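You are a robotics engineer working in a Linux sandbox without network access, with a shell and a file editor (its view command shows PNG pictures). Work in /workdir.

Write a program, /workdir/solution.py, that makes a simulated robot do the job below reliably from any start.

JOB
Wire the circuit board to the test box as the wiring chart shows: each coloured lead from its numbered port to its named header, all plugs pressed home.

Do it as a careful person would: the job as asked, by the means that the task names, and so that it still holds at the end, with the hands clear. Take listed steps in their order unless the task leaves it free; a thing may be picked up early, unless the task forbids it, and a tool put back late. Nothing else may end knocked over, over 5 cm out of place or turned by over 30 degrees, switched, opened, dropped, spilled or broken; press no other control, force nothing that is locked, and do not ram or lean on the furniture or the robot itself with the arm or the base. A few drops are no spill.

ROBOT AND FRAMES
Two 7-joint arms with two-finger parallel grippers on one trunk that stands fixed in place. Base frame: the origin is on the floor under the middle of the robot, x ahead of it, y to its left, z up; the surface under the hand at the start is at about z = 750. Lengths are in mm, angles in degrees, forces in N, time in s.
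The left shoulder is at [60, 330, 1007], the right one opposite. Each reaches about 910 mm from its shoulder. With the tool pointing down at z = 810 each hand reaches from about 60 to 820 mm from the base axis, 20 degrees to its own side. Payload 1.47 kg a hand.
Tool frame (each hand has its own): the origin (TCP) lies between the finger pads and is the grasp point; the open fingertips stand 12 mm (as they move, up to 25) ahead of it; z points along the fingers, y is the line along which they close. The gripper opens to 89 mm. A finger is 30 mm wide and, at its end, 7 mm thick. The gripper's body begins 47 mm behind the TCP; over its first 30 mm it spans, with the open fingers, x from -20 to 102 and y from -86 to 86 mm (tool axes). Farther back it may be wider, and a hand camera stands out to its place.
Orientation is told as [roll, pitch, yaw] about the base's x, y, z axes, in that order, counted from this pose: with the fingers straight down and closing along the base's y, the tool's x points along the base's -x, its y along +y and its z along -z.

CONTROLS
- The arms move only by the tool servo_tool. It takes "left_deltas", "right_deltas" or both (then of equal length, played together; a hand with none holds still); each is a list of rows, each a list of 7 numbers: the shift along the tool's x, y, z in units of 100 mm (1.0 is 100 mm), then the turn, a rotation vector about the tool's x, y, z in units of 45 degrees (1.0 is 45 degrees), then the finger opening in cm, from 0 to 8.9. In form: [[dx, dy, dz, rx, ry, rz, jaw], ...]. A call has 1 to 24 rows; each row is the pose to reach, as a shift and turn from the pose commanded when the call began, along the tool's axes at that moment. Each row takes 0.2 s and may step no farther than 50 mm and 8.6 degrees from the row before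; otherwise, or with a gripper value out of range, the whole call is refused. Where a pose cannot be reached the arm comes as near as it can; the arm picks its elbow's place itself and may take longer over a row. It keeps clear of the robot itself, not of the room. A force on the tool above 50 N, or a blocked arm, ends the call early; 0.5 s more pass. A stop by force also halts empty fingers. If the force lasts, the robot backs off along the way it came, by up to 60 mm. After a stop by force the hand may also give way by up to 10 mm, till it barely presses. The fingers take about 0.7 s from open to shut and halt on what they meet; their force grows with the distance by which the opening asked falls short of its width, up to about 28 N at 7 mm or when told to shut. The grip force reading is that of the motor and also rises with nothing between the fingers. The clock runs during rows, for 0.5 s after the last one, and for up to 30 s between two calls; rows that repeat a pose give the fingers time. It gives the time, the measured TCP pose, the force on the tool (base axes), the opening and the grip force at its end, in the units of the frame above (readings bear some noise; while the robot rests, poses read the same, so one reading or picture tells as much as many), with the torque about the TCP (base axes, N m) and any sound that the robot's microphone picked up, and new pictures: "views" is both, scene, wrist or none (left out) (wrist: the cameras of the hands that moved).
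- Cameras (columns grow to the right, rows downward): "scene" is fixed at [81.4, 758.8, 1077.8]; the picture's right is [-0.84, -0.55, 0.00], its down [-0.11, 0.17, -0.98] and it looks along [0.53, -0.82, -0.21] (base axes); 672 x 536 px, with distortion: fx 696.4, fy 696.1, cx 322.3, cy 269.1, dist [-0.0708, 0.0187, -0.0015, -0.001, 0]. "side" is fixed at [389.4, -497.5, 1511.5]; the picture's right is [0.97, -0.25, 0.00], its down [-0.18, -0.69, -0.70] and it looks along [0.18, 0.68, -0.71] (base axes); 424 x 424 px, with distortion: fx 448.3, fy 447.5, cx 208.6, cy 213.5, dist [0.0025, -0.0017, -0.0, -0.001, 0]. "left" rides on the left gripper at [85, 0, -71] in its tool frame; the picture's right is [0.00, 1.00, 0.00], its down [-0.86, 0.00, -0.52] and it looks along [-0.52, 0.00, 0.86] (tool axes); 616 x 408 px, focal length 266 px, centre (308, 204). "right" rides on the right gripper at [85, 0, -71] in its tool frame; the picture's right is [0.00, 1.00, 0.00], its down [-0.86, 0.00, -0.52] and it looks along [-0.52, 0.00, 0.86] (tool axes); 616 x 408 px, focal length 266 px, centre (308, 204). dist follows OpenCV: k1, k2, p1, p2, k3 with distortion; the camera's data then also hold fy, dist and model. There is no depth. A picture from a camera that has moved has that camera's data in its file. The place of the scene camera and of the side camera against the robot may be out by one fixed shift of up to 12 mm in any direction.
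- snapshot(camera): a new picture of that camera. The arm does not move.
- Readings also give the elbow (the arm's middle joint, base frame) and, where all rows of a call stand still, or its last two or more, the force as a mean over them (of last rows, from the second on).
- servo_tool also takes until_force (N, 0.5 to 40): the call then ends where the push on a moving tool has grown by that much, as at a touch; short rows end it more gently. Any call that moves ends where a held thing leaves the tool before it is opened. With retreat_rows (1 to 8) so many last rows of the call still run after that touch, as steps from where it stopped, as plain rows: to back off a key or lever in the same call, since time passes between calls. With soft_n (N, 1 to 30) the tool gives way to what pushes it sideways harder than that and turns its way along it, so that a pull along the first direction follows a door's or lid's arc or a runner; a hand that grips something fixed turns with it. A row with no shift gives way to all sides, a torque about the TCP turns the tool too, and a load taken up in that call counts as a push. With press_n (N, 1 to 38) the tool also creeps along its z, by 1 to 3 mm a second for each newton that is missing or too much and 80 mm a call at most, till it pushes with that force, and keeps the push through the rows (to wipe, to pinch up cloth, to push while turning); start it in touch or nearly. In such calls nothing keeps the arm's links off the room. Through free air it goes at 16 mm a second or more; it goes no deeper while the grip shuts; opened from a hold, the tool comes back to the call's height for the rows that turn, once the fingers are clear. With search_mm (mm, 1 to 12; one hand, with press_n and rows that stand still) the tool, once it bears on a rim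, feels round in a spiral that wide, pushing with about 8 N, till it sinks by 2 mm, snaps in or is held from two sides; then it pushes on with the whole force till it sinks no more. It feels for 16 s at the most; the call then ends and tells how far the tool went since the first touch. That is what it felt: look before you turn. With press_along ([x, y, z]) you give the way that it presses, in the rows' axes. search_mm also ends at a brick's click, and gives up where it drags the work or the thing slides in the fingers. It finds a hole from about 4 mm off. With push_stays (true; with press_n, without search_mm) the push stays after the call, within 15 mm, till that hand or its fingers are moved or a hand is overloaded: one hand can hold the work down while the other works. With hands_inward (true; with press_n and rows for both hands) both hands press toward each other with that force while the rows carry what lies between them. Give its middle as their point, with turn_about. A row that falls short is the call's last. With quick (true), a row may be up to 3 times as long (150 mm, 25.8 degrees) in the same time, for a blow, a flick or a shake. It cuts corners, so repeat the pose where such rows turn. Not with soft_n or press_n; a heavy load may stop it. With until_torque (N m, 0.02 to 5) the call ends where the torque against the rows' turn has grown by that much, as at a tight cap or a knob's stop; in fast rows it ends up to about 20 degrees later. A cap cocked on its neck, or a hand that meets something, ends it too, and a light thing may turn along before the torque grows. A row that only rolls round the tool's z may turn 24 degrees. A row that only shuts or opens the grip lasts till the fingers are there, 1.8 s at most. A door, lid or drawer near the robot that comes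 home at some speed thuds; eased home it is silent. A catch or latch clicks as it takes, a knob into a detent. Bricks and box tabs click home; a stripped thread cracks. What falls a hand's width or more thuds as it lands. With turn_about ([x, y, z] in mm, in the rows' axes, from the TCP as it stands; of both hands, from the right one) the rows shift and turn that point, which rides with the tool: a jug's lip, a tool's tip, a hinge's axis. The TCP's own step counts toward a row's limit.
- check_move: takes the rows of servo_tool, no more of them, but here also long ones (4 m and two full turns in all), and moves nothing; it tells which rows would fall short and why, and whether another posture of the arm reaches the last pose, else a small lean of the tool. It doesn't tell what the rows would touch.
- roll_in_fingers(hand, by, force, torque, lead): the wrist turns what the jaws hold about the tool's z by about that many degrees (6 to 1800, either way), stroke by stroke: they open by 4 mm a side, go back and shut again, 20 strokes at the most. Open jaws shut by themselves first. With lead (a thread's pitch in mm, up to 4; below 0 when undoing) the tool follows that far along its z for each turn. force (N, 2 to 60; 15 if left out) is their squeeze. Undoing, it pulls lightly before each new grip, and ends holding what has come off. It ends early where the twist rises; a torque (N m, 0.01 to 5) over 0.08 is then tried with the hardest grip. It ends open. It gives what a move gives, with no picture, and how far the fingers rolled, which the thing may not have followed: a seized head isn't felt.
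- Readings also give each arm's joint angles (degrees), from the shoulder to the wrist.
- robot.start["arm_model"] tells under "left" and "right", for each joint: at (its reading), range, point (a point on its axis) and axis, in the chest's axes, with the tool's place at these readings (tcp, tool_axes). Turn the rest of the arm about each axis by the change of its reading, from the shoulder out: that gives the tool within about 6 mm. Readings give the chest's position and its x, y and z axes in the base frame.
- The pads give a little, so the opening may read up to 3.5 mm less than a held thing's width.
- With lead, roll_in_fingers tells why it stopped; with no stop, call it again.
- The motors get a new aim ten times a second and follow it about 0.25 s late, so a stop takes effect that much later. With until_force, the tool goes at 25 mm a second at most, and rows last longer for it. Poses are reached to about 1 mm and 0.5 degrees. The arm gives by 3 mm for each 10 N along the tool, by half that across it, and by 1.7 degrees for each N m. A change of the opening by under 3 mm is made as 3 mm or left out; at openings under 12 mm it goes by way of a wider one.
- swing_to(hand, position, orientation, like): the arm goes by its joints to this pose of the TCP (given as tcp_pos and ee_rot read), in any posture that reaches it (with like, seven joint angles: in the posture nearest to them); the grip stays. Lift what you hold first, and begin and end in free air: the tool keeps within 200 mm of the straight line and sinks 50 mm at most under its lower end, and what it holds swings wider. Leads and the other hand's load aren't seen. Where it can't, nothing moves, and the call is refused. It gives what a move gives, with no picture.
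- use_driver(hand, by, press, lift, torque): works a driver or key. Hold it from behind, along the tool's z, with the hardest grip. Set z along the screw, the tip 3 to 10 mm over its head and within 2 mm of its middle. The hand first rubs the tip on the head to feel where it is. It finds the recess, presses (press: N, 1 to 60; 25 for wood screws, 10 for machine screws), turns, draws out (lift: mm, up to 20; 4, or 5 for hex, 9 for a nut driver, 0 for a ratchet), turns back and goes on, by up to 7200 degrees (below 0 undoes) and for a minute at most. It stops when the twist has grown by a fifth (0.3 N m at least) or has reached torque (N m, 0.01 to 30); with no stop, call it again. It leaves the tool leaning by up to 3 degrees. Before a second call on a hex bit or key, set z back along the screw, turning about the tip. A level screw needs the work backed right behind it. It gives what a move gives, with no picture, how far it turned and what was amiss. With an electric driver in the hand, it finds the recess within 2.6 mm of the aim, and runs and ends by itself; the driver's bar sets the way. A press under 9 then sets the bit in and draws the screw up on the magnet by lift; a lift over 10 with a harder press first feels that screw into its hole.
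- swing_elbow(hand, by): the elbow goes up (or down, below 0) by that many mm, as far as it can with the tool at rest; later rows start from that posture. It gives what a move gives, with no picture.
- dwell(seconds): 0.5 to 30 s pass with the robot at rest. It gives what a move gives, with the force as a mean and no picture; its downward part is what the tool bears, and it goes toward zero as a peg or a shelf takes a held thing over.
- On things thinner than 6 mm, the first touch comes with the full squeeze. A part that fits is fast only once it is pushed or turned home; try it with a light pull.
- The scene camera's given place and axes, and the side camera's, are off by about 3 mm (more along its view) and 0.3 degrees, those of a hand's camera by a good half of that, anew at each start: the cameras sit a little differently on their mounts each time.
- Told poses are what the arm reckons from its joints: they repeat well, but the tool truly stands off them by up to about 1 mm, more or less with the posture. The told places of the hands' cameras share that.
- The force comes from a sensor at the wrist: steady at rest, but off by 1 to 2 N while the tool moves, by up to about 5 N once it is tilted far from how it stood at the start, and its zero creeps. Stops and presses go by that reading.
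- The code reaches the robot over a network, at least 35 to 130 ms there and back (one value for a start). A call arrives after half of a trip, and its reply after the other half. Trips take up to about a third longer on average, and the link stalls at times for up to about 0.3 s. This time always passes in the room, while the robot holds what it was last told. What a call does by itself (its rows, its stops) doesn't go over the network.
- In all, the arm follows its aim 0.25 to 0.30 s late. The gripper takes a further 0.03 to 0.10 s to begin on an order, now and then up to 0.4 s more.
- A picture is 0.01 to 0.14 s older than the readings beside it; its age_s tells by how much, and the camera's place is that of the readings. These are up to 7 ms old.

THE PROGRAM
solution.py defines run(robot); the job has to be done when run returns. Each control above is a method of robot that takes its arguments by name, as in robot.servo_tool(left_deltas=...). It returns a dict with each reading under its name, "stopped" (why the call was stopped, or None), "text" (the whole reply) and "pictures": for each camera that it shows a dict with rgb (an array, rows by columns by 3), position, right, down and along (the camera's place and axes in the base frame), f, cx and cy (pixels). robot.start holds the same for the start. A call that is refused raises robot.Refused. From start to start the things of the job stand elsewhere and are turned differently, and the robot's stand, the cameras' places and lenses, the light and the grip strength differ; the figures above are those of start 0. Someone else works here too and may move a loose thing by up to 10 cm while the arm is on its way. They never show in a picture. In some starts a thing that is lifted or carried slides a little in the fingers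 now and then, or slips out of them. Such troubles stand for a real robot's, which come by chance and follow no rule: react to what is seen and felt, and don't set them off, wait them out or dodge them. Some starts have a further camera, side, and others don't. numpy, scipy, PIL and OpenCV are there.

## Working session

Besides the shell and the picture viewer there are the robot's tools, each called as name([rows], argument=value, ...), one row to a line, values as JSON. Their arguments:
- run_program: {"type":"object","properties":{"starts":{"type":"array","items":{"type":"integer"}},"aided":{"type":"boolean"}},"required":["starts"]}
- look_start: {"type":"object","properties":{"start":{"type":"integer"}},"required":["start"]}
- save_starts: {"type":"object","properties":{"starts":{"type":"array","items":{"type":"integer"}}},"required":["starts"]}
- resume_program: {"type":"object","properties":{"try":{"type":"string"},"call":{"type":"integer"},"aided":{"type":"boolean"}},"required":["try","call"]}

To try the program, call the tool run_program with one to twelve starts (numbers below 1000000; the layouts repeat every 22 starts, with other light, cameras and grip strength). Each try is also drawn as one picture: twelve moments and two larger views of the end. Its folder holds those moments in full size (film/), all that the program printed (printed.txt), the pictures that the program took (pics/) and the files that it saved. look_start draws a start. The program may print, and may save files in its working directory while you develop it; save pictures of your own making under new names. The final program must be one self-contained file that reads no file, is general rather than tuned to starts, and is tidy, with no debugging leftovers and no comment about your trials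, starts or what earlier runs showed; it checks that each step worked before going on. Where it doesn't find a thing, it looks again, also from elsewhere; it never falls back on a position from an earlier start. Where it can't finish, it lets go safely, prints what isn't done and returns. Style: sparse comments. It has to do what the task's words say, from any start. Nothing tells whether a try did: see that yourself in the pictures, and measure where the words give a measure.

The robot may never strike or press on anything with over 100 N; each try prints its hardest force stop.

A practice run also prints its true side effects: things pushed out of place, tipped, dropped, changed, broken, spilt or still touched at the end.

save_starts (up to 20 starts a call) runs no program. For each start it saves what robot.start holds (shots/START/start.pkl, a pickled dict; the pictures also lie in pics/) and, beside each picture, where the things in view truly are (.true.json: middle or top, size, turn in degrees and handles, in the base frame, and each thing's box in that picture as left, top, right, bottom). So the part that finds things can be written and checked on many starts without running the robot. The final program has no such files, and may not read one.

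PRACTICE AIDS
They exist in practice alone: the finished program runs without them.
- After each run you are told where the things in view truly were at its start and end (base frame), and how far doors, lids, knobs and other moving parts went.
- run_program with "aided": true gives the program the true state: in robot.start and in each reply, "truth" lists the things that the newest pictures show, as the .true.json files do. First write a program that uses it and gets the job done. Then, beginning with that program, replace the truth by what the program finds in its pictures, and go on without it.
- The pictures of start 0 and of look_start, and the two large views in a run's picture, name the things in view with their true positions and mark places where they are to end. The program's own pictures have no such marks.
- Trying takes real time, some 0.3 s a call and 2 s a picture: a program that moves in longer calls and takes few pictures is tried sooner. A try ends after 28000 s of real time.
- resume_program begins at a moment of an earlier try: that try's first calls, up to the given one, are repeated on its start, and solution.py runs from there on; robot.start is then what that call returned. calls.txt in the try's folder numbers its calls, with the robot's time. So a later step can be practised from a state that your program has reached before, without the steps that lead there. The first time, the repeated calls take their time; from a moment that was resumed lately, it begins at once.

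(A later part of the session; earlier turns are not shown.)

```bash
cd /workdir && cat src/c_rig.py
```

```text
HAND_SPHERES = np.array([[0, 0, 0, 28], [0, 0, -60, 55], [0, 0, -115, 55], [0, 0, -170, 52], [88, 0, -82, 32]])


class Arm:
    """Batched kinematics of one arm in the base frame."""

    def __init__(self, model, chest):
        self.at = np.radians(model['at'])
        self.low, self.high = np.radians(model['range']).T
        self.points = np.array(model['point']) + chest
        self.joints = unit(model['axis'])
        self.tcp = np.array(model['tcp']) + chest
        self.tool = spin(rotvec(np.array(model['tool_axes']).T))
        self.cross = skew(self.joints)

    def forward(self, q):
        R, shift = np.tile(np.eye(3), (len(q), 1, 1)), np.zeros((len(q), 3))
        points, axes = np.empty((2, len(q), 7, 3))
        for j, K in enumerate(self.cross):
            points[:, j], axes[:, j] = R @ self.points[j] + shift, R @ self.joints[j]
            d = (q[:, j] - self.at[j])[:, None, None]
            R = R @ (np.eye(3) + np.sin(d) * K + (1 - np.cos(d)) * (K @ K))
            shift = points[:, j] - R @ self.points[j]
        return R @ self.tcp + shift, R @ self.tool, points, axes

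    def solve(self, q, p, R, rounds=14):
        """Joint angles near q for these poses, the last joint left unbounded, and how far they miss (mm)."""
        p, R = np.reshape(p, (-1, 3)), np.reshape(R, (-1, 3, 3))
        q = np.broadcast_to(q, (len(p), 7)).copy()
        for _ in range(rounds):
            tcp, tool, points, axes = self.forward(q)
            error = np.concatenate([(p - tcp) / 300, rotvec(R @ tool.transpose(0, 2, 1))], 1)
            J = np.concatenate([np.cross(axes, tcp[:, None] - points) / 300, axes], 2)
            step = (J @ np.linalg.solve(J.transpose(0, 2, 1) @ J + 2e-3 * np.eye(6), error[..., None]))[..., 0]
            q += step / np.maximum(1, np.abs(step).max(1, keepdims=True) / 0.5)
            q[:, :6] = np.clip(q[:, :6], self.low[:6], self.high[:6])
        return q, norm(error) * 300


def wrap(angle):
    return (angle + np.pi) % (2 * np.pi) - np.pi


class Rig:
    """The robot, spoken to in the fixture's frame."""

    def __init__(self, robot):
        self.robot = robot
        self.reading = robot.start
        chest = np.array(robot.start['chest position'])
        self.arms = {hand: Arm(robot.start['arm_model'][hand], chest) for hand in HANDS}
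        self.jaw = {hand: self.opening(hand) for hand in HANDS}
        self.calibration = Calibration()

    def pose(self, hand):
        return self.calibration.to_fixture(*told_pose(self.reading, hand))

    def opening(self, hand):
        return self.reading[hand + '_gripper_width']

    def squeeze(self, hand):
        return self.reading[hand + '_gripper_force']

    def force(self, hand):
        return np.array(self.reading[hand + '_ft_force']) @ self.calibration.axes()

    def angles(self, hand):
        return np.radians(self.reading[hand + '_joint angles'])

    def heard(self, *sounds):
        lines = [line for line in self.reading['text'].splitlines() if line.startswith('heard')]
        return any(sound in line for line in lines for sound in sounds)

    def natural(self, hand, p, R):
        """Joint angles for base-frame poses with the elbow up, and how far they miss."""
        arm, R = self.arms[hand], np.reshape(R, (-1, 3, 3))
        wrist = np.reshape(p, (-1, 3)) - R[:, :, 2] * 200 - arm.points[0]
        seed = np.tile(np.radians([0, 25, 0, 100, 0, 55, 0]), (len(R), 1))
        seed[:, 0] = np.arctan2(wrist[:, 1], wrist[:, 0]) * arm.joints[0, 2]
        tool = arm.forward(seed)[1]
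        twist = np.einsum('hi,hij->hj', (swing(R[:, :, 2], tool[:, :, 2]) @ R)[:, :, 0], tool)
        seed[:, 6] = np.arctan2(twist[:, 1], twist[:, 0]) * np.sign(arm.joints[6] @ arm.tool[:, 2])
        q, miss = arm.solve(seed, p, R)
        q[:, 6] = wrap(q[:, 6])
        return q, miss

    def reach_cost(self, hand, p, R):
        """Zero for comfortable poses, infinite for those out of reach."""
        arm = self.arms[hand]
        q, miss = self.natural(hand, *self.calibration.to_base(p, R))
        room = np.degrees(np.minimum(q - arm.low, arm.high - q))
        joints = arm.forward(q)[2] - arm.points[0]
        stretch = norm(joints[:, 5])
        cost = np.maximum(0, 1 - room.min(1) / 35) * 4 + np.maximum(0, stretch - 600) / 10
        cost += ramp((25 - np.degrees(q[:, 5])) / 25) * 3 + ramp((130 - joints[:, 3, 2]) / 60) * 3
        return np.where((miss < 1) & (room.min(1) > 12) & (stretch < 640) & (q[:, 5] > 0), cost, np.inf)

    def within_reach(self, hand, pose, most=634):
        """The pose, drawn towards the shoulder until the elbow stays bent."""
        arm, (p, R) = self.arms[hand], self.calibration.to_base(*pose)
        for _ in range(4):
            q, miss = self.natural(hand, p, R)
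            inward = arm.points[0] - arm.forward(q)[2][0, 5]
            if norm(inward) > most:
                p = p + unit(inward * [1, 1, 0]) * min(norm(inward) + miss[0] - most + 2, 30)
        return self.calibration.to_fixture(p, R)

    def spheres(self, hand, path):
        """Per pose, the middles of spheres that cover the hand and forearm."""
        p, R = map(np.array, zip(*path))
        arm = self.arms[hand]
        joints = self.calibration.to_fixture(arm.forward(self.natural(hand, *self.calibration.to_base(p, R))[0])[2])[0]
        forearm = np.linspace(joints[:, 5], joints[:, 3], 5, axis=1)
        return np.concatenate([carried(HAND_SPHERES[:, :3], (p, R)), forearm], 1)

    def in_turn(self, paths):
        """The same paths, one of them put off for as long as it takes to keep the arms apart."""
        paths = {hand: [self.pose(hand)] + path for hand, path in paths.items()}
        left, right = (self.spheres(hand, paths[hand]) for hand in HANDS)
        radii = np.r_[HAND_SPHERES[:, 3], [60] * 5]
        gaps = (norm(left[:, None, :, None] - right[:, None]) - radii - radii[:, None]).min((2, 3))
        wanted = min(30, gaps[0, 0], gaps[-1, -1]) - 3

        def rating(wait):
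            rows = np.arange(sum(gaps.shape))
            gap = gaps[np.clip(rows - max(wait, 0), 0, len(left) - 1), np.clip(rows + min(wait, 0), 0, len(right) - 1)]
            return max(wanted - gap.min(), 0), abs(wait)

        wait = min(range(-len(left), len(right) + 1), key=rating)
        if wait or rating(wait)[0]: log('in turn', wait, rating(0)[0], rating(wait)[0])  # dev
        return {hand: path[:1] * max(wait * SIDE[hand], 0) + path[1:] for hand, path in paths.items()}

    def is_twisted(self, hand):
        """Whether an arm that reaches well forward has wound its shoulder or wrist round."""
        q = np.degrees(self.angles(hand))
        return q[1] < 0 or q[5] < 0 or np.abs(q[[0, 2, 4]]).max() > 100

    def swing_to(self, hand, pose, like=None):
        """Go to this pose by the joints, into the posture nearest to like or else the arm's plain one."""
        p, R = self.calibration.to_base(*pose)
        like = self.natural(hand, p, R)[0][0] if like is None else like
        angles = Rotation.from_matrix(R @ DOWN_POSE).as_euler('xyz', degrees=True)
        with contextlib.suppress(self.robot.Refused):
            self.reading = self.robot.swing_to(hand=hand, position=p.tolist(), orientation=angles.tolist(),
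                                               like=np.degrees(like).tolist())

    def unlock(self, hand):
        """Bend an elbow that has passed its straight position; tells whether it had."""
        like = self.angles(hand)
        if like[3] > 0.2:
            return False
        like[3] = 1.0
        self.swing_to(hand, self.within_reach(hand, self.pose(hand), 615), like)
        log('UNLOCK', hand, np.degrees(self.angles(hand)))  # dev
        return True

    def route(self, hand, stops, step=45.0, degrees=8.0):
        """Rows through the stops, rolling the way that the last joint allows."""
        p0, R0 = self.pose(hand)
        arm, q, path = self.arms[hand], self.angles(hand), []
        for p1, R1 in stops:
            lean = rotvec(swing(R0[:, 2], R1[:, 2]))
            short = rotvec((spin(lean) @ R0).T @ R1)[2]
            for roll in (short, short - math.copysign(2 * np.pi, short)):
                count = math.ceil(max(norm(p1 - p0) / step, np.degrees(np.hypot(norm(lean), roll)) / degrees, 1))
                leg = [(p0 + (p1 - p0) * t, spin(lean * t) @ R0 @ spin(UP * roll * t))
                       for t in np.linspace(0, 1, count + 1)[1:]]
                end = q
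                for pose in leg[::-4][::-1]:
                    end = arm.solve(end, *self.calibration.to_base(*pose), rounds=4)[0][0]
                if abs(end[6]) < np.pi + 0.1:
                    break
            path += leg
            p0, R0, q = p1, R1, end
        return path

    def rows(self, hand, path):
        p0, R0 = self.pose(hand)
        return [[*map(float, np.r_[(p - p0) @ R0 / 100, np.degrees(rotvec(R0.T @ R)) / 45]),
                 float(min(self.jaw[hand], 89) / 10)] for p, R in path]

    def play(self, paths, hold=0, look=False, **options):
        """Run the hands' paths together; gives why the arms stopped early, or None."""
        count = max(map(len, paths.values())) + hold
        paths = {hand: path + path[-1:] * (count - len(path)) for hand, path in paths.items()}
        for first in range(0, count, 24):
            deltas = {hand + '_deltas': self.rows(hand, path[first:first + 24]) for hand, path in paths.items()}
            if look and first + 24 >= count:
                options['views'] = 'wrist'
            self.reading = self.robot.servo_tool(**deltas, **options)
            stopped = self.reading['stopped']
            if any([self.unlock(hand) for hand in paths]) or stopped:
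                return stopped or 'fell short'
            if first + 24 < count and any(norm(self.pose(hand)[0] - path[first + 23][0]) > 4
                                          for hand, path in paths.items()):
                return 'fell short'
        return None

    def move(self, hand, *stops, jaw=None, step=45.0, degrees=8.0, **options):
        if jaw is not None:
            self.jaw[hand] = jaw
        return self.play({hand: self.route(hand, stops or [self.pose(hand)], step, degrees)}, **options)

    def bear(self, hand, R, force):
        """Shift the yielding arm's aim so that the force on the tool comes near the given one."""
        p = self.pose(hand)[0]
        stiff = unit(self.calibration.to_fixture(self.arms[hand].points[0])[0] - p)
        excess = self.force(hand) - force
        step = 0.68 * excess - 0.42 * stiff * (stiff @ excess)
        return self.move(hand, (p + step / max(1, norm(step) / 14), R), step=5, hold=1,
                         until_force=float(min(norm(excess) + 10, 40)))

    def view(self, hand):
        if hand not in self.reading['pictures']:
            return View(self.robot.snapshot(camera=hand)['pictures'][hand], hand, self.reading)
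        return View(self.reading['pictures'][hand], hand, self.reading)


def camera_at(position, R):
    return np.array(position, float) - R @ CAM_POS, R
```

```bash
cd /workdir && cat src/g_act.py | head -330
```

```text
# Camera places for a survey of the left half (x, y, z, pitch, roll); the right half mirrors them.
SURVEYS = (((70, 125, 300, 18, 10), (-170, 130, 270, 42, 10), (-20, 250, 300, 25, 22), (210, 140, 300, 3, 8)),
           ((20, 130, 290, 25, 6), (-140, 200, 280, 36, 18), (150, 240, 290, 12, 24), (225, 105, 290, -3, 2)))
# Where the nose feels for the mouth, round the place that the cameras give (tool x and y).
PROBES = ((0, 0), (1.8, 0), (-1.8, 0), (0, 1.7), (0, -1.7), (1.8, 1.7), (-1.8, -1.7), (1.8, -1.7), (-1.8, 1.7),
          (3.6, 0), (-3.6, 0))
# Pulls (N) at which successive attempts to move a lead stop.
GENTLY, FIRMLY = (4.5, 5.5), (6.0, 7.5, 9.0)
IDLE_JAW = 32
MAX_STEPS = 60


class Setback(Exception):
    pass


@dataclass
class Load:
    hand: str
    plug: Plug
    grip: Grips
    hang: np.ndarray


class Job:
    def __init__(self, robot):
        self.robot, self.rig = robot, Rig(robot)
        self.pressed, self.seated, self.setbacks = set(), [], Setbacks()
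        self.proud, self.firmed = {}, []
        self.scene = self.planner = self.load = None
        self.troubles = Setback, robot.Refused, ValueError, LookupError

    def look(self, hand):
        view = self.rig.view(hand)
        view.share = self.rig.calibration.register(view)
        return view

    def as_told(self, view, pose):
        """The pose to ask for so that the hand that took this view truly gets to the given one."""
        return chain(self.rig.pose(view.hand), chain(inverse(view.tool), pose))

    def rest(self, hand):
        """A pose beside the bench with the arm well forward, away from its shoulder's dead point."""
        for outward in range(0, 90, 5):
            p = self.rig.arms[hand].points[0] + turn(UP, SIDE[hand] * outward) @ [560, 0, 60]
            pose = self.rig.calibration.to_fixture(p, tool_pose(180))
            if SIDE[hand] * pose[0][1] > 470:
                break
        return pose

    def go(self, goals, **options):
        """Move empty hands through their stops."""
        paths = {hand: self.rig.route(hand, stops) for hand, stops in goals.items()}
        stopped = self.rig.play(self.rig.in_turn(paths) if len(paths) == 2 else paths, **options)
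        log('go', stopped, *[f'{h[0]} {self.rig.pose(h)[0] - s[-1][0]} {np.degrees(self.rig.angles(h)).round()}' for h, s in goals.items()])  # dev
        return not stopped and all(self.is_at(hand, stops[-1]) for hand, stops in goals.items())

    def is_at(self, hand, pose, within=4):
        p, R = self.rig.pose(hand)
        return norm(p - pose[0]) < within and np.degrees(norm(rotvec(R.T @ pose[1]))) < within

    def way(self, hand, goal):
        """Stops that take an empty hand over the cords to its goal."""
        here = self.rig.pose(hand)
        height = max(self.scene.top(here[0], goal[0]) + 45 if self.scene else 0, 170)
        raised = [(p + unit(UP - R[:, 2]) * (height - p[2]), R) for p, R in (here, goal) if p[2] < height - 15]
        return [self.rig.within_reach(hand, pose) for pose in raised] + [goal]

    def park(self, *hands):
        self.go({hand: self.way(hand, self.rest(hand)) for hand in hands})
        for hand in hands:
            if self.rig.is_twisted(hand) or not self.is_at(hand, self.rest(hand), 10):
                log('untwist', hand, np.degrees(self.rig.angles(hand)))  # dev
                self.rig.swing_to(hand, self.rest(hand))

    def find_fixture(self):
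        rig = self.rig
        rig.calibration = Calibration()
        views = [rig.view(hand) for hand in HANDS]
        rig.jaw = dict.fromkeys(HANDS, IDLE_JAW)
        middle = np.clip(np.mean([rig.pose(hand)[0][1] for hand in HANDS]), -250, 250)
        for x, y, spread in ((420, middle, 190), (480, 0, 300), (380, 250, 200), (380, -250, 200)):
            self.go({hand: [(np.array([x, y + SIDE[hand] * spread, 1060]), tool_pose(180, 38))] for hand in HANDS},
                    hold=1, look=True)
            views = [rig.view(hand) for hand in HANDS] + views[:2]
            calibration = calibrate(views)
            if calibration:
                rig.calibration = calibration
                return True
        return False

    def station(self, hand, side, x, y, z, pitch, roll):
        """The pose nearest to a survey station on this side that the arm reaches, or None."""
        place = np.array([x, side * y, z])
        outward = unit((place - self.rig.calibration.to_fixture(self.rig.arms[hand].points[0])[0]) * [1, 1, 0])
        changes = list(itertools.product((0, -30, 30, -60, 60), (0, -7, 7)))
        poses = [camera_at(place + outward * shift, turn(EX, -side * roll) @ tool_pose(180, pitch + lean))
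                 for shift, lean in changes]
        cost = self.rig.reach_cost(hand, *map(np.array, zip(*poses))) * 0.5 + np.abs(changes) @ [0.04, 0.15]
        return poses[cost.argmin()] if np.isfinite(cost.min()) else None

    def survey(self, stations, shakes=3):
        """Look at the whole bench afresh; tells whether the fixture was where it is believed to be."""
        rig, views, spare = self.rig, [], []
        rig.jaw = dict.fromkeys(HANDS, IDLE_JAW)
        for station in stations:
            goals = {hand: self.station(hand, SIDE[hand], *station) for hand in HANDS}
            spare += [(OTHER[hand], self.station(OTHER[hand], SIDE[hand], *station))
                      for hand in HANDS if not goals[hand]]
            if any(goals.values()):
                self.go({hand: self.way(hand, goals[hand] or self.rest(hand)) for hand in HANDS}, hold=1, look=True)
                views += [self.look(hand) for hand in HANDS if goals[hand]]
        for hand, pose in spare:
            if pose:
                self.go({hand: [pose], OTHER[hand]: [self.rest(OTHER[hand])]}, hold=1, look=True)
                views.append(self.look(hand))
        log('shares', np.array([v.share for v in views]))  # dev
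        if sum(view.share > 0.3 for view in views) < 3:
            return False
        caught = [hand for hand in HANDS if hangs_on([view for view in views if view.hand == hand])]
        if caught and shakes:
            self.shake_off(caught[0])
            return self.survey(stations, shakes - 1)
        twisted = list(filter(rig.is_twisted, HANDS))
        if twisted:
            self.park(*twisted)
        self.scene = self.planner = None
        self.scene = Scene(views, self.seated, self.pressed)
        self.seated = [plug.socket for plug in self.scene.plugs if plug.socket]
        self.proud = {plug.socket: [*self.proud.get(plug.socket, [])[-1:], plug.doubt]
                      for plug in self.scene.plugs if plug.socket}
        self.planner = Planner(rig, self.scene, self.setbacks)
        log('survey', [len(self.scene.lead(c)) for c in range(6)], len(self.seated), [s.name for s in self.pressed if s not in self.seated])  # dev
        keep('scene', dict(views=views, state=rig.calibration.state, plugs=self.scene.plugs, cords=self.scene.cords))  # dev
        return True

    def shake_off(self, hand):
        """Rock the open hand over the bare table until a lead that hangs on its fingers slides off."""
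        rig, place = self.rig, np.array([10.0, SIDE[hand] * 250, 170])
        log('SHAKE', hand)  # dev
        self.park(OTHER[hand])
        rig.move(hand, (place, tool_pose(180, 20)), jaw=89, until_force=5.0)
        for pitch, roll in ((65, 0), (20, 50), (-45, 0), (20, -50), (20, 0)):
            R = turn(EX, roll) @ tool_pose(180, pitch)
            if np.isfinite(rig.reach_cost(hand, place[None], R[None])[0]):
                rig.move(hand, (place, R))
                rig.move(hand, *[(place + UP * jolt, R) for jolt in (30, 0, 30, 0)], jaw=IDLE_JAW)
                rig.jaw[hand] = 89

    def carry(self, *stops, forces=None):
        """Move the load; where its cord snags, ease off and try again from higher up."""
        rig, hand = self.rig, self.load.hand
        firmer = 1.5 * min(max(self.setbacks.tries(self.load.plug) - 2, 0), 3)
        forces = forces or [force + firmer for force in FIRMLY]
        for attempt, force in enumerate(forces, 1):
            start = rig.pose(hand)
            stopped = rig.move(hand, *stops, until_force=force)
            log('carry', stopped, rig.pose(hand)[0] - stops[-1][0], rig.force(hand), rig.opening(hand), np.degrees(rig.angles(hand)).round())  # dev
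            if not stopped and self.is_at(hand, stops[-1], 8):
                return
            if not self.holds() or attempt == len(forces):
                break
            p, R = rig.pose(hand)
            if stopped:
                slack = p + unit(start[0] - p) * min(25, norm(start[0] - p))
                stops = (slack, R), (slack + UP * 25, R), stops[-1]
            else:
                with contextlib.suppress(self.robot.Refused):
                    rig.reading = self.robot.swing_elbow(hand=hand, by=150)
                stops = stops[-1:]
        raise Setback('the lead could not be carried')

    def holds(self):
        return self.rig.opening(self.load.hand) > self.load.grip.width[0] - 4

    def transport(self, goal, **options):
        """Carry the load over the other cords, as high as its own allows."""
        here, plug = self.rig.pose(self.load.hand), self.load.plug
        anchor, height = self.planner.anchor(plug), self.scene.top(here[0], goal[0], plug.colour) + 65
        stops = []
        for p, R in (here, goal) if norm(here[0] - goal[0]) > 30 else ():
            if p[2] < height - 15:
                raised = p + unit(UP - 0.5 * R[:, 2]) * (height - p[2])
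                while norm(raised - anchor) > CORD_REACH and norm(raised - p) > 30:
                    raised += (p - raised) * 0.1
                stops.append(self.rig.within_reach(self.load.hand, (raised, R)))
        self.carry(*stops, goal, **options)

    def spread(self):
        """Where the held lead is still loose, lay its far end out in its lane, unless it snags."""
        load = self.load
        stops = self.planner.spreading(load.hand, load.plug, load.hang)
        if stops:
            log('spread', load.hand, stops[0][0], stops[0][1][:, 2])  # dev
            self.planner.lifted.add(load.plug.colour)
            with contextlib.suppress(Setback):
                for stop in stops:
                    self.carry(stop, forces=GENTLY)
                self.planner.note_spread(load.plug)
        if not self.holds():
            raise Setback('the plug has slipped out')

    def approach(self, step, opening):
        hand = step.hand
        self.rig.jaw[hand] = opening
        if not self.go({hand: self.way(hand, shifted(step.pose, -UP * 70)), OTHER[hand]: [self.rest(OTHER[hand])]},
                       hold=2, look=True):
            raise Setback('the hand did not get there')
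        return self.look(hand)

    def descend(self, hand, goal, force):
        """Bring the open fingers in; gives how far short they stay (tool axes)."""
        self.rig.move(hand, shifted(goal, -UP * 40))
        self.rig.move(hand, goal, until_force=force)
        log('  down', self.rig.reading['stopped'], (goal[0] - self.rig.pose(hand)[0]) @ goal[1], self.rig.force(hand))  # dev
        return (goal[0] - self.rig.pose(hand)[0]) @ goal[1]

    def lift(self, height, **options):
        p, R = self.rig.pose(self.load.hand)
        self.carry((p + unit(UP - R[:, 2]) * height, R), **options)

    def ease_shut(self, hand, width):
        """Bring the pads near a plug by stages; tells whether they meet nothing on the way."""
        for gap in (5, 2):
            if self.rig.opening(hand) > width + gap + 2:
                self.rig.move(hand, jaw=width + gap, hold=1)
        log('  stage', self.rig.opening(hand) - width, self.rig.squeeze(hand), self.rig.force(hand))  # dev
        return self.rig.squeeze(hand) < 1.0

    def pick(self, pick):
        """Look again from close by and take the plug."""
        rig, hand, plug = self.rig, pick.hand, pick.plug
        view = self.approach(pick, pick.opening)
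        near = Patches([view], plug.colour, plug.pos)
        fit = near.rate(plug.pos[None], plug.axes[None])[1][0] if near.count else 0
        pos, axes, _ = Patches(self.scene.views + [view] * 2, plug.colour, plug.pos).polish(
            plug.pos[None], plug.axes[None], (1.6, 1.2, 1.2, 0.8))
        log('  near', view.share, 'fit', fit, plug.fit, (pos[0] - plug.pos) @ plug.axes, np.degrees(rotvec(plug.axes.T @ axes[0])))  # dev
        keep('near', dict(views=[view], plug=plug))  # dev
        if fit < (-0.3 if plug.colour == WHITE else 0.2):
            raise Setback('the plug has moved')
        short = self.descend(hand, self.as_told(view, pick.pose_at(pos[0], axes[0])), 6.0)
        grip = Grips(plug.colour, *shifted(pick.grip.single(), -short))
        if grip.area[0] < 30:
            raise Setback('something lies under the fingers')
        if not pick.roll and not self.ease_shut(hand, grip.width[0]) and self.setbacks.tries(plug) < 5:
            raise Setback('something lies between pad and plug')
        rig.move(hand, jaw=0, hold=2)
        log('  shut', rig.opening(hand), grip.width, grip.area, rig.force(hand), rig.reading['stopped'])  # dev
        if pick.roll:
            rolled = Grips(plug.colour, *chain((np.zeros(3), turn(UP, 90)), grip.single()))
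            grip = min(grip, rolled, key=lambda g: abs(rig.opening(hand) - g.width[0]))
        if not -3.5 < rig.opening(hand) - grip.width[0] < 4.5:
            raise Setback('the fingers missed the plug')
        self.load = Load(hand, plug, grip, self.planner.hang(plug, pick.pose[1]))
        self.lift(35)

    def tug(self, tug):
        """Take a lead by its cord and lay its end out in the open."""
        rig, hand = self.rig, tug.hand
        view = self.approach(tug, Planner.CORD_OPENING)
        self.descend(hand, self.as_told(view, shifted(tug.pose, UP * 3)), 3.0)
        rig.move(hand, jaw=0, hold=2, look=True)
        log('  cord', rig.opening(hand), rig.force(hand))  # dev
        if rig.opening(hand) < 0.3:
            raise Setback('the fingers missed the cord')
        tug.grip.width[0] = 2 * CORD
        self.load = Load(hand, tug.plug, tug.grip, -EX)
        self.lift(45, forces=GENTLY)
        self.lay_down()

    def firm(self, step):
        """Press on the back of a plug that stands proud of its socket."""
        rig, hand = self.rig, step.hand
        self.firmed.append(step.plug.socket)
        self.proud.pop(step.plug.socket)
        p, R = self.as_told(self.approach(step, Planner.FIRM_OPENING), step.pose)
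        if norm(self.descend(hand, (p + UP * 5.5, R), 4.0)) > 4:
            raise Setback('something lies under the fingers')
        free = rig.force(hand)
        rig.move(hand, (p + UP * 5.5, R), jaw=8, hold=3)
        rig.move(hand, (p - UP, R), step=1.5, until_force=3.0)
        for force in (8, 14, 20, 20, 20, 20, 20, 20):
            height = rig.pose(hand)[0][2] - p[2]
            log('  firm', rig.pose(hand)[0] - p, rig.force(hand) - free, rig.opening(hand), rig.heard('snap'))  # dev
            if height < -4 or (height < 0.3 and norm(rig.force(hand) - free - UP * 20) < 3):
                break
            rig.bear(hand, R, free + UP * force)
        for force in (6, 0):
            rig.bear(hand, R, free + UP * force)
        rig.move(hand, (rig.pose(hand)[0] + UP * 4, R), until_force=4.0)
        self.let_go(hand, Planner.FIRM_OPENING)

    def lay_down(self):
        """Put the load on free ground, or as near to it as its cord allows."""
        hand, grip = self.load.hand, self.load.grip
        with contextlib.suppress(*self.troubles):
            pose = self.planner.laying(hand, self.load.plug, grip)
            log('lay down', pose and pose[0])  # dev
            if pose:
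                p, R = pose
                dangles = grip.width[0] < THICK
                outward = unit((p - self.planner.anchor(self.load.plug)) * [1, 1, 0])
                self.transport((p + UP * 25 + dangles * (outward + UP) * 35, R), forces=GENTLY)
                self.carry((p + dangles * UP * 10, R), forces=(4.0,))
        p, R = self.rig.pose(hand)
        if p[2] > 90:
            self.rig.move(hand, (np.array([max(p[0], -60), p[1], 80]), R), until_force=4.0)
        self.let_go(hand, self.rig.opening(hand) + 14)

    def measure(self, views):
        """Find the load in these views, the first being the holder's, and renew its grip."""
        tool, grip = views[0].tool, self.load.grip
        expected = chain(tool, inverse(grip.single()))
        slack = self.rig.opening(views[0].hand) - grip.width[0]
        if slack < -4:
            raise Setback('the plug has slipped out')
        plug = fit_held(views, grip.colour, expected, tool, abs(slack) < 0.7)
        log('  held', np.array([v.share for v in views]), slack, 'fit', plug.fit, plug.gain, (plug.pos - expected[0]) @ tool[1], np.degrees(rotvec(plug.axes @ expected[1].T)) @ tool[1])  # dev
        keep('held', dict(views=views, plug=plug, expected=expected, snug=abs(slack) < 0.7))  # dev
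        self.load.grip = Grips(grip.colour, *chain(inverse(plug.pose), tool))
        return plug

    def hand_over(self, to_seat):
        """Let the other hand take the plug; where it can't, the load stays as it is, measured anew."""
        rig, load = self.rig, self.load
        hand, taker = load.hand, OTHER[load.hand]
        plan = self.planner.handover(hand, load.plug, load.grip, to_seat)
        if not plan:
            raise Setback('the other hand cannot take the plug')
```

```bash
cd /workdir && cat src/g_act.py | tail -n +331
```

```text
        log('handover', plan.cost, plan.plug[0], plan.plug[1][:, 2], 'entry', plan.entry, 'area', plan.grip.area, plan.grip.angle(), plan.grip.width)  # dev
        self.transport(chain(plan.plug, load.grip.single()))
        rig.jaw[taker] = Planner.TAKE_OPENING
        goal = chain(plan.plug, plan.grip.single())
        if not self.go({taker: [shifted(goal, plan.entry - UP * back) for back in (110, 35)], hand: [rig.pose(hand)]},
                       hold=1, look=True):
            raise Setback('the hands did not meet')
        views = [self.look(hand), self.look(taker)]
        seen = self.measure(views)
        takes = [(grip.area[0] - between(seen.axes @ grip.axes[0, :, 2], goal[1][:, 2]) * 3 - cost * 60, grip)
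                 for grip, entry, cost in self.planner.takes(load.grip, to_seat) if (entry == plan.entry).all()
                 and between(grip.axes[0, :, 0], plan.grip.axes[0, :, 0]) < 15]
        if takes:
            grip = max(takes, key=lambda take: take[0])[1]
            if self.take(taker, self.as_told(views[1], chain(seen.pose, grip.single())), plan.entry, grip):
                self.let_go(hand, load.grip.width[0] + 16)
                self.load = Load(taker, load.plug, grip, -EX * np.sign(plan.entry[0]))
                self.park(hand)
                return
        self.let_go(taker, Planner.TAKE_OPENING)
        self.park(taker)

    def take(self, hand, goal, entry, grip):
        rig = self.rig
        rig.move(hand, shifted(goal, entry))
        rig.move(hand, goal, until_force=5.0, hold=1)
        log('  in', rig.reading['stopped'], (goal[0] - rig.pose(hand)[0]) @ goal[1], grip.area)  # dev
        if not self.is_at(hand, goal, 3):
            return False
        if not self.is_at(hand, goal, 0.8):
            rig.move(hand, goal, until_force=3.0, hold=1)
        self.ease_shut(hand, grip.width[0])
        rig.move(hand, jaw=0, hold=3)
        log('  took', rig.opening(hand), grip.width, rig.force(hand), rig.reading['stopped'])  # dev
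        return -2.5 < rig.opening(hand) - grip.width[0] < 4.5

    def watch_poses(self, hand, place):
        """Places, best first, from which this hand's camera sees a held plug's lean, clear of the other hand."""
        other = self.rig.pose(OTHER[hand])
        side = self.rig.calibration.axes()[1] * SIDE[hand]
        poses, cost = [], []
        choices = itertools.product(range(-20, 81, 20), (45, 60), (170, 230, 320), (90, 0, -90))
        for bearing, tilt, distance, twist in choices:
            z = turn(UP, SIDE[hand] * bearing) @ turn(np.cross(UP, side), tilt) @ -UP
            poses.append((place - z * distance, frame(np.cross(z, UP), z) @ turn(UP, twist)))
            cost.append(distance / 100 + (twist == 0) * 0.5 + 3 * max(0, 0.65 - abs(z @ other[1][:, 1])) - tilt / 60
                        + max(0, bearing - 30) / 60)
        p, R = (np.array(a) for a in zip(*poses))
        cloud = carried(hand_cloud(IDLE_JAW)[::3], (p, R))
        gaps = box_distance(carried(cloud.reshape(-1, 3), inverse(other)), gripper_boxes(30)[8:]).reshape(len(p), -1)
        cramped = (gaps.min(1) < 50) | (GROUND.room(cloud, (4,))[:, 0] < 50)
        cost = np.where(cramped, np.inf, cost) + self.rig.reach_cost(hand, p, R)
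        cords = self.scene.cords_near(place, 400)[0]
        cost += np.sqrt(cords_within(cords, (p + R[:, :, 2] * 40, R), IDLE_JAW)) * 0.5
        cost += norm(rotvec(R @ self.rig.pose(hand)[1].T)) * 0.3
        best = []
        while len(best) < 2 and np.isfinite(cost.min()):
            best.append(poses[cost.argmin()])
            cost += 1.5 * (np.abs(R[:, :, 1] @ best[0][1][:, 1]) < 0.7)
            cost[between(R[:, :, 2], best[0][1][:, 2]) < 30] = np.inf
        return best

    def watch(self, hand, poses):
        views = []
        self.rig.jaw[hand] = IDLE_JAW
        for pose in poses:
            stops = [pose] if norm(self.rig.pose(hand)[0] - pose[0]) < 30 else self.way(hand, pose)
            self.go({hand: stops, OTHER[hand]: [self.rig.pose(OTHER[hand])]}, hold=1, look=True)
            views.append(self.look(hand))
        return views

    def insert(self, target):
        """Bring the load over its socket, measure it there and press it home."""
        load, blocked = self.load, False
        hand, watcher = load.hand, OTHER[load.hand]
        log('seat', hand, target.socket.name, 'tool', chain(target.pose, load.grip.single())[1][:, ::2].T.round(2).tolist())  # dev
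        for attempt in range(4):
            self.transport(chain((target.pos + UP * (NOSE + 20), target.axes), load.grip.single()))
            if self.rig.opening(hand) > load.grip.width[0] + 0.65 and self.setbacks.tries(load.plug) < 8:
                raise Setback('the plug does not lie flat between the pads')
            poses = self.watch_poses(watcher, target.socket.mouth + UP * 20)
            views = self.watch(watcher, poses[:2 if attempt else 1])
            views.insert(0, self.look(hand))
            before = load.grip
            self.measure(views)
            cost = self.planner.seat_cost(hand, load.plug, load.grip, target, load.hang, least_area=45)[0]
            log('  area', load.grip.area, 'angle', load.grip.angle(), 'cost', cost)  # dev
            if not np.isfinite(cost):
                break
            if between(before.axes[0, :, 2], load.grip.axes[0, :, 2]) > 12 and attempt < 3:
                continue
            goal = self.as_told(views[0], chain(target.pose, load.grip.single()))
            if attempt:
                self.sweep(goal, target, blocked)
            outcome = self.press(goal, PROBES if attempt else PROBES[:7])
            blocked = outcome == 'blocked'
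            if outcome == 'home':
                self.pressed.add(target.socket)
                self.seated.append(target.socket)
                self.setbacks.forget(target.colour)
                self.let_go(hand, load.grip.width[0] + 7)
                return
        self.park(watcher)

    def sweep(self, goal, target, blocked):
        """Wipe the nose across the socket's mouth where a cord lies over it."""
        cords = self.scene.cords_near(target.socket.mouth, 30)[0] - target.socket.mouth
        cords = cords[(norm(cords[:, :2]) < 18) & (cords[:, 2] > -2)]
        if len(cords) < 3 and not blocked:
            return
        across = target.axes[:, 0]
        if len(cords) >= 3:
            across = np.r_[np.linalg.eigh(np.cov(cords[:, :2].T))[1][:, 0], 0]
            across *= np.sign(cords.mean(0) @ across) or 1
        p, R = goal
        log('  sweep', across)  # dev
        for side, height in ((-16, 12), (-16, 2.2), (16, 2.2), (0, 2.2)):
            self.rig.move(self.load.hand, (p + across * side + UP * (NOSE + height), R), until_force=4.0)

    def press(self, goal, probes):
        """Feel the nose into the mouth and push it home; gives 'home', 'blocked' or 'missed'."""
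        rig, hand, (p, R) = self.rig, self.load.hand, goal
        sideways, opening = frame(R[:, 1], UP)[:, :2], rig.opening(hand)
        for offset in probes:
            spot = p + sideways @ offset
            above = spot + UP * (NOSE + 3), R
            rig.move(hand, above, step=15, hold=2, until_force=5.0)
            if not self.is_at(hand, above, 0.9):
                rig.move(hand, above, step=15, hold=1, until_force=5.0)
            if abs(rig.opening(hand) - opening) > 1.5:
                return 'missed'
            if not self.is_at(hand, above, 3):
                return 'blocked'
            free = rig.force(hand)
            rig.move(hand, (spot + UP * 3, R), step=1.5, until_force=3.0)
            self.trail = []  # dev
            home = self.push(goal, free)
            height = rig.pose(hand)[0][2] - p[2]
            log('  probe', offset, (rig.pose(hand)[0] - p)[:2] @ sideways[:2], *self.trail, f'{height:.1f}', free, rig.opening(hand))  # dev
            for _ in range(4):
                if (rig.force(hand) - free)[2] > 3:
                    rig.bear(hand, R, free + UP)
            if home:
                return 'home'
            rig.move(hand, (np.r_[rig.pose(hand)[0][:2], max(p[2] + NOSE, rig.pose(hand)[0][2]) + 3], R))
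            if not NOSE - 2.5 < height < NOSE + 2:
                return 'blocked' if height > NOSE else 'missed'
        return 'missed'

    def push(self, goal, free):
        """Push harder for as long as the plug sinks straight, lightly until its nose is in; tells whether it snaps."""
        rig, hand, (p, R) = self.rig, self.load.hand, goal
        start = rig.pose(hand)[0] - p
        lowest, stalled, force = start[2], 0, 3
        self.trail.append(f'{lowest:.1f}')  # dev
        while stalled < 2 and force < 27:
            force = min(force + 4, 27 if lowest < NOSE - 1.2 else 15)
            rig.bear(hand, R, free + UP * force)
            here = rig.pose(hand)[0] - p
            self.trail.append(f'{here[2]:.1f}@{(rig.force(hand) - free)[2]:.0f}/{norm((rig.force(hand) - free)[:2]):.0f}' + 'SNAP' * rig.heard('snap'))  # dev
            if rig.heard('snap', 'click'):
                rig.bear(hand, R, free + UP * max(force, 18))
                return True
            if here[2] < -3.5 or norm((here - start)[:2]) > 4:
                break
            lowest, stalled = (here[2], 0) if here[2] < lowest - 0.3 else (lowest, stalled + 1)
        return False

    def let_go(self, hand, opening):
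        """Open the fingers and draw them out above the cords, stepping away from any that hold them."""
        rig = self.rig
        rig.move(hand, jaw=opening, hold=2)
        if self.load and self.load.hand == hand:
            self.load = None
        free, (p, R) = rig.force(hand), shifted(rig.pose(hand), -UP * 70)
        stops = [(p, R), (p + unit(UP - R[:, 2]) * max(70, 170 - p[2]), R)]
        for way in (EX, -EX, EY, -EY, EX, -EX):
            stops[-1] = rig.within_reach(hand, stops[-1])
            stopped = rig.move(hand, *stops, until_force=4.0)
            log('  let go', stopped, rig.force(hand) - free, rig.pose(hand)[0], rig.pose(hand)[0] - stops[-1][0])  # dev
            if not stopped and (self.load or self.is_at(hand, stops[-1], 25)):
                return
            here, pull = rig.pose(hand), (rig.force(hand) - free) @ R * [1, 1, 0]
            if stopped and 'force' in stopped:
                aside = R @ unit(pull + way) * 22
                back = shifted(here, UP * min(10, norm(here[0] - p - R[:, 2] * 70)))
                rig.move(hand, back, (back[0] + aside, R), until_force=4.0)
                stops = [(stop + aside, R) for stop, _ in stops]
            elif not self.load:
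                self.park(OTHER[hand])
            if (stops[0][0] - here[0]) @ R[:, 2] > 0:
                stops = stops[-1:]

    def deliver(self, way):
        """Hand the load over as often as its grip calls for, and seat it."""
        for _ in range(5):
            load = self.load
            self.spread()
            costs = self.planner.ways(load.hand, load.plug, load.grip, load.hang)
            way = min(costs, key=lambda name: costs[name][0] - 2 * (name == way) + 6 * (name == 'shift' != way))
            log('way', way, {k: round(float(v[0]), 1) for k, v in costs.items()})  # dev
            if way == 'shift':
                break
            if way == 'direct':
                grip = load.grip
                self.insert(self.planner.seats(load.hand, load.plug, load.grip, load.hang)[0].plug)
                if not self.load:
                    return
                if norm(load.grip.pos - grip.pos)[0] < 4:
                    break
            else:
                self.hand_over(way == 'pass')
            way = None
        raise Setback('the plug was not seated')

    def recover(self):
        """Leave both hands empty and clear."""
        rig = self.rig
        holder = self.load and self.load.hand
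        for hand in HANDS:
            if hand != holder and not self.is_at(hand, self.rest(hand), 20):
                self.let_go(hand, max(rig.opening(hand) + 10, 20))
                if holder:
                    self.park(hand)
        if holder and rig.opening(holder) > 0.3:
            self.lay_down()
        elif holder:
            self.let_go(holder, IDLE_JAW)

    def perform(self, step):
        self.setbacks.steps.append(step)
        if isinstance(step, Tug):
            self.tug(step)
        elif isinstance(step, Firming):
            self.firm(step)
        else:
            self.pick(step)
            self.deliver(step.way)

    def next_step(self):
        """The next plug to wire; once all are in, the next one to press again; or None."""
        if len(self.seated) < len(SOCKETS):
            return self.planner.best()
        limits = (1.9, 3.2, 4.5, np.inf)
        proud = [plug for plug in self.scene.plugs
                 if np.mean(self.proud[plug.socket]) > limits[self.firmed.count(plug.socket)]]
        log('proud', {s.name: np.round(v, 1).tolist() for s, v in self.proud.items() if max(v) > 1})  # dev
        return max(filter(None, map(self.planner.firming, proud)), key=lambda step: step.cost, default=None)

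    def work(self):
        """Survey, take one step, and so on until several surveys leave nothing to do."""
        lost, idle = True, 0
        for count in range(MAX_STEPS):
            try:
                if lost and not self.find_fixture():
                    return
                lost = not self.survey(SURVEYS[count % 2])
                if lost:
                    continue
                step = self.next_step()
                log('STEP', count, describe(step), np.sort([o.cost for o in getattr(self.planner, 'options', [])])[:8])  # dev
                idle = 0 if step else idle + 1
                if idle > (1 if len(self.seated) == len(SOCKETS) else 3):
                    return
                if step:
                    self.perform(step)
            except self.troubles:
                log('SETBACK', why())  # dev
                with contextlib.suppress(*self.troubles):
                    self.recover()


def run(robot):
    job = Job(robot)
    job.work()
    job.park(*HANDS)
    missing = [f'{COLOURS[socket.colour]} plug in {socket.name}' for socket in SOCKETS if socket not in job.seated]
    print('Not done: ' + ', '.join(missing) if missing else 'All six leads are wired and pressed home.')
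```

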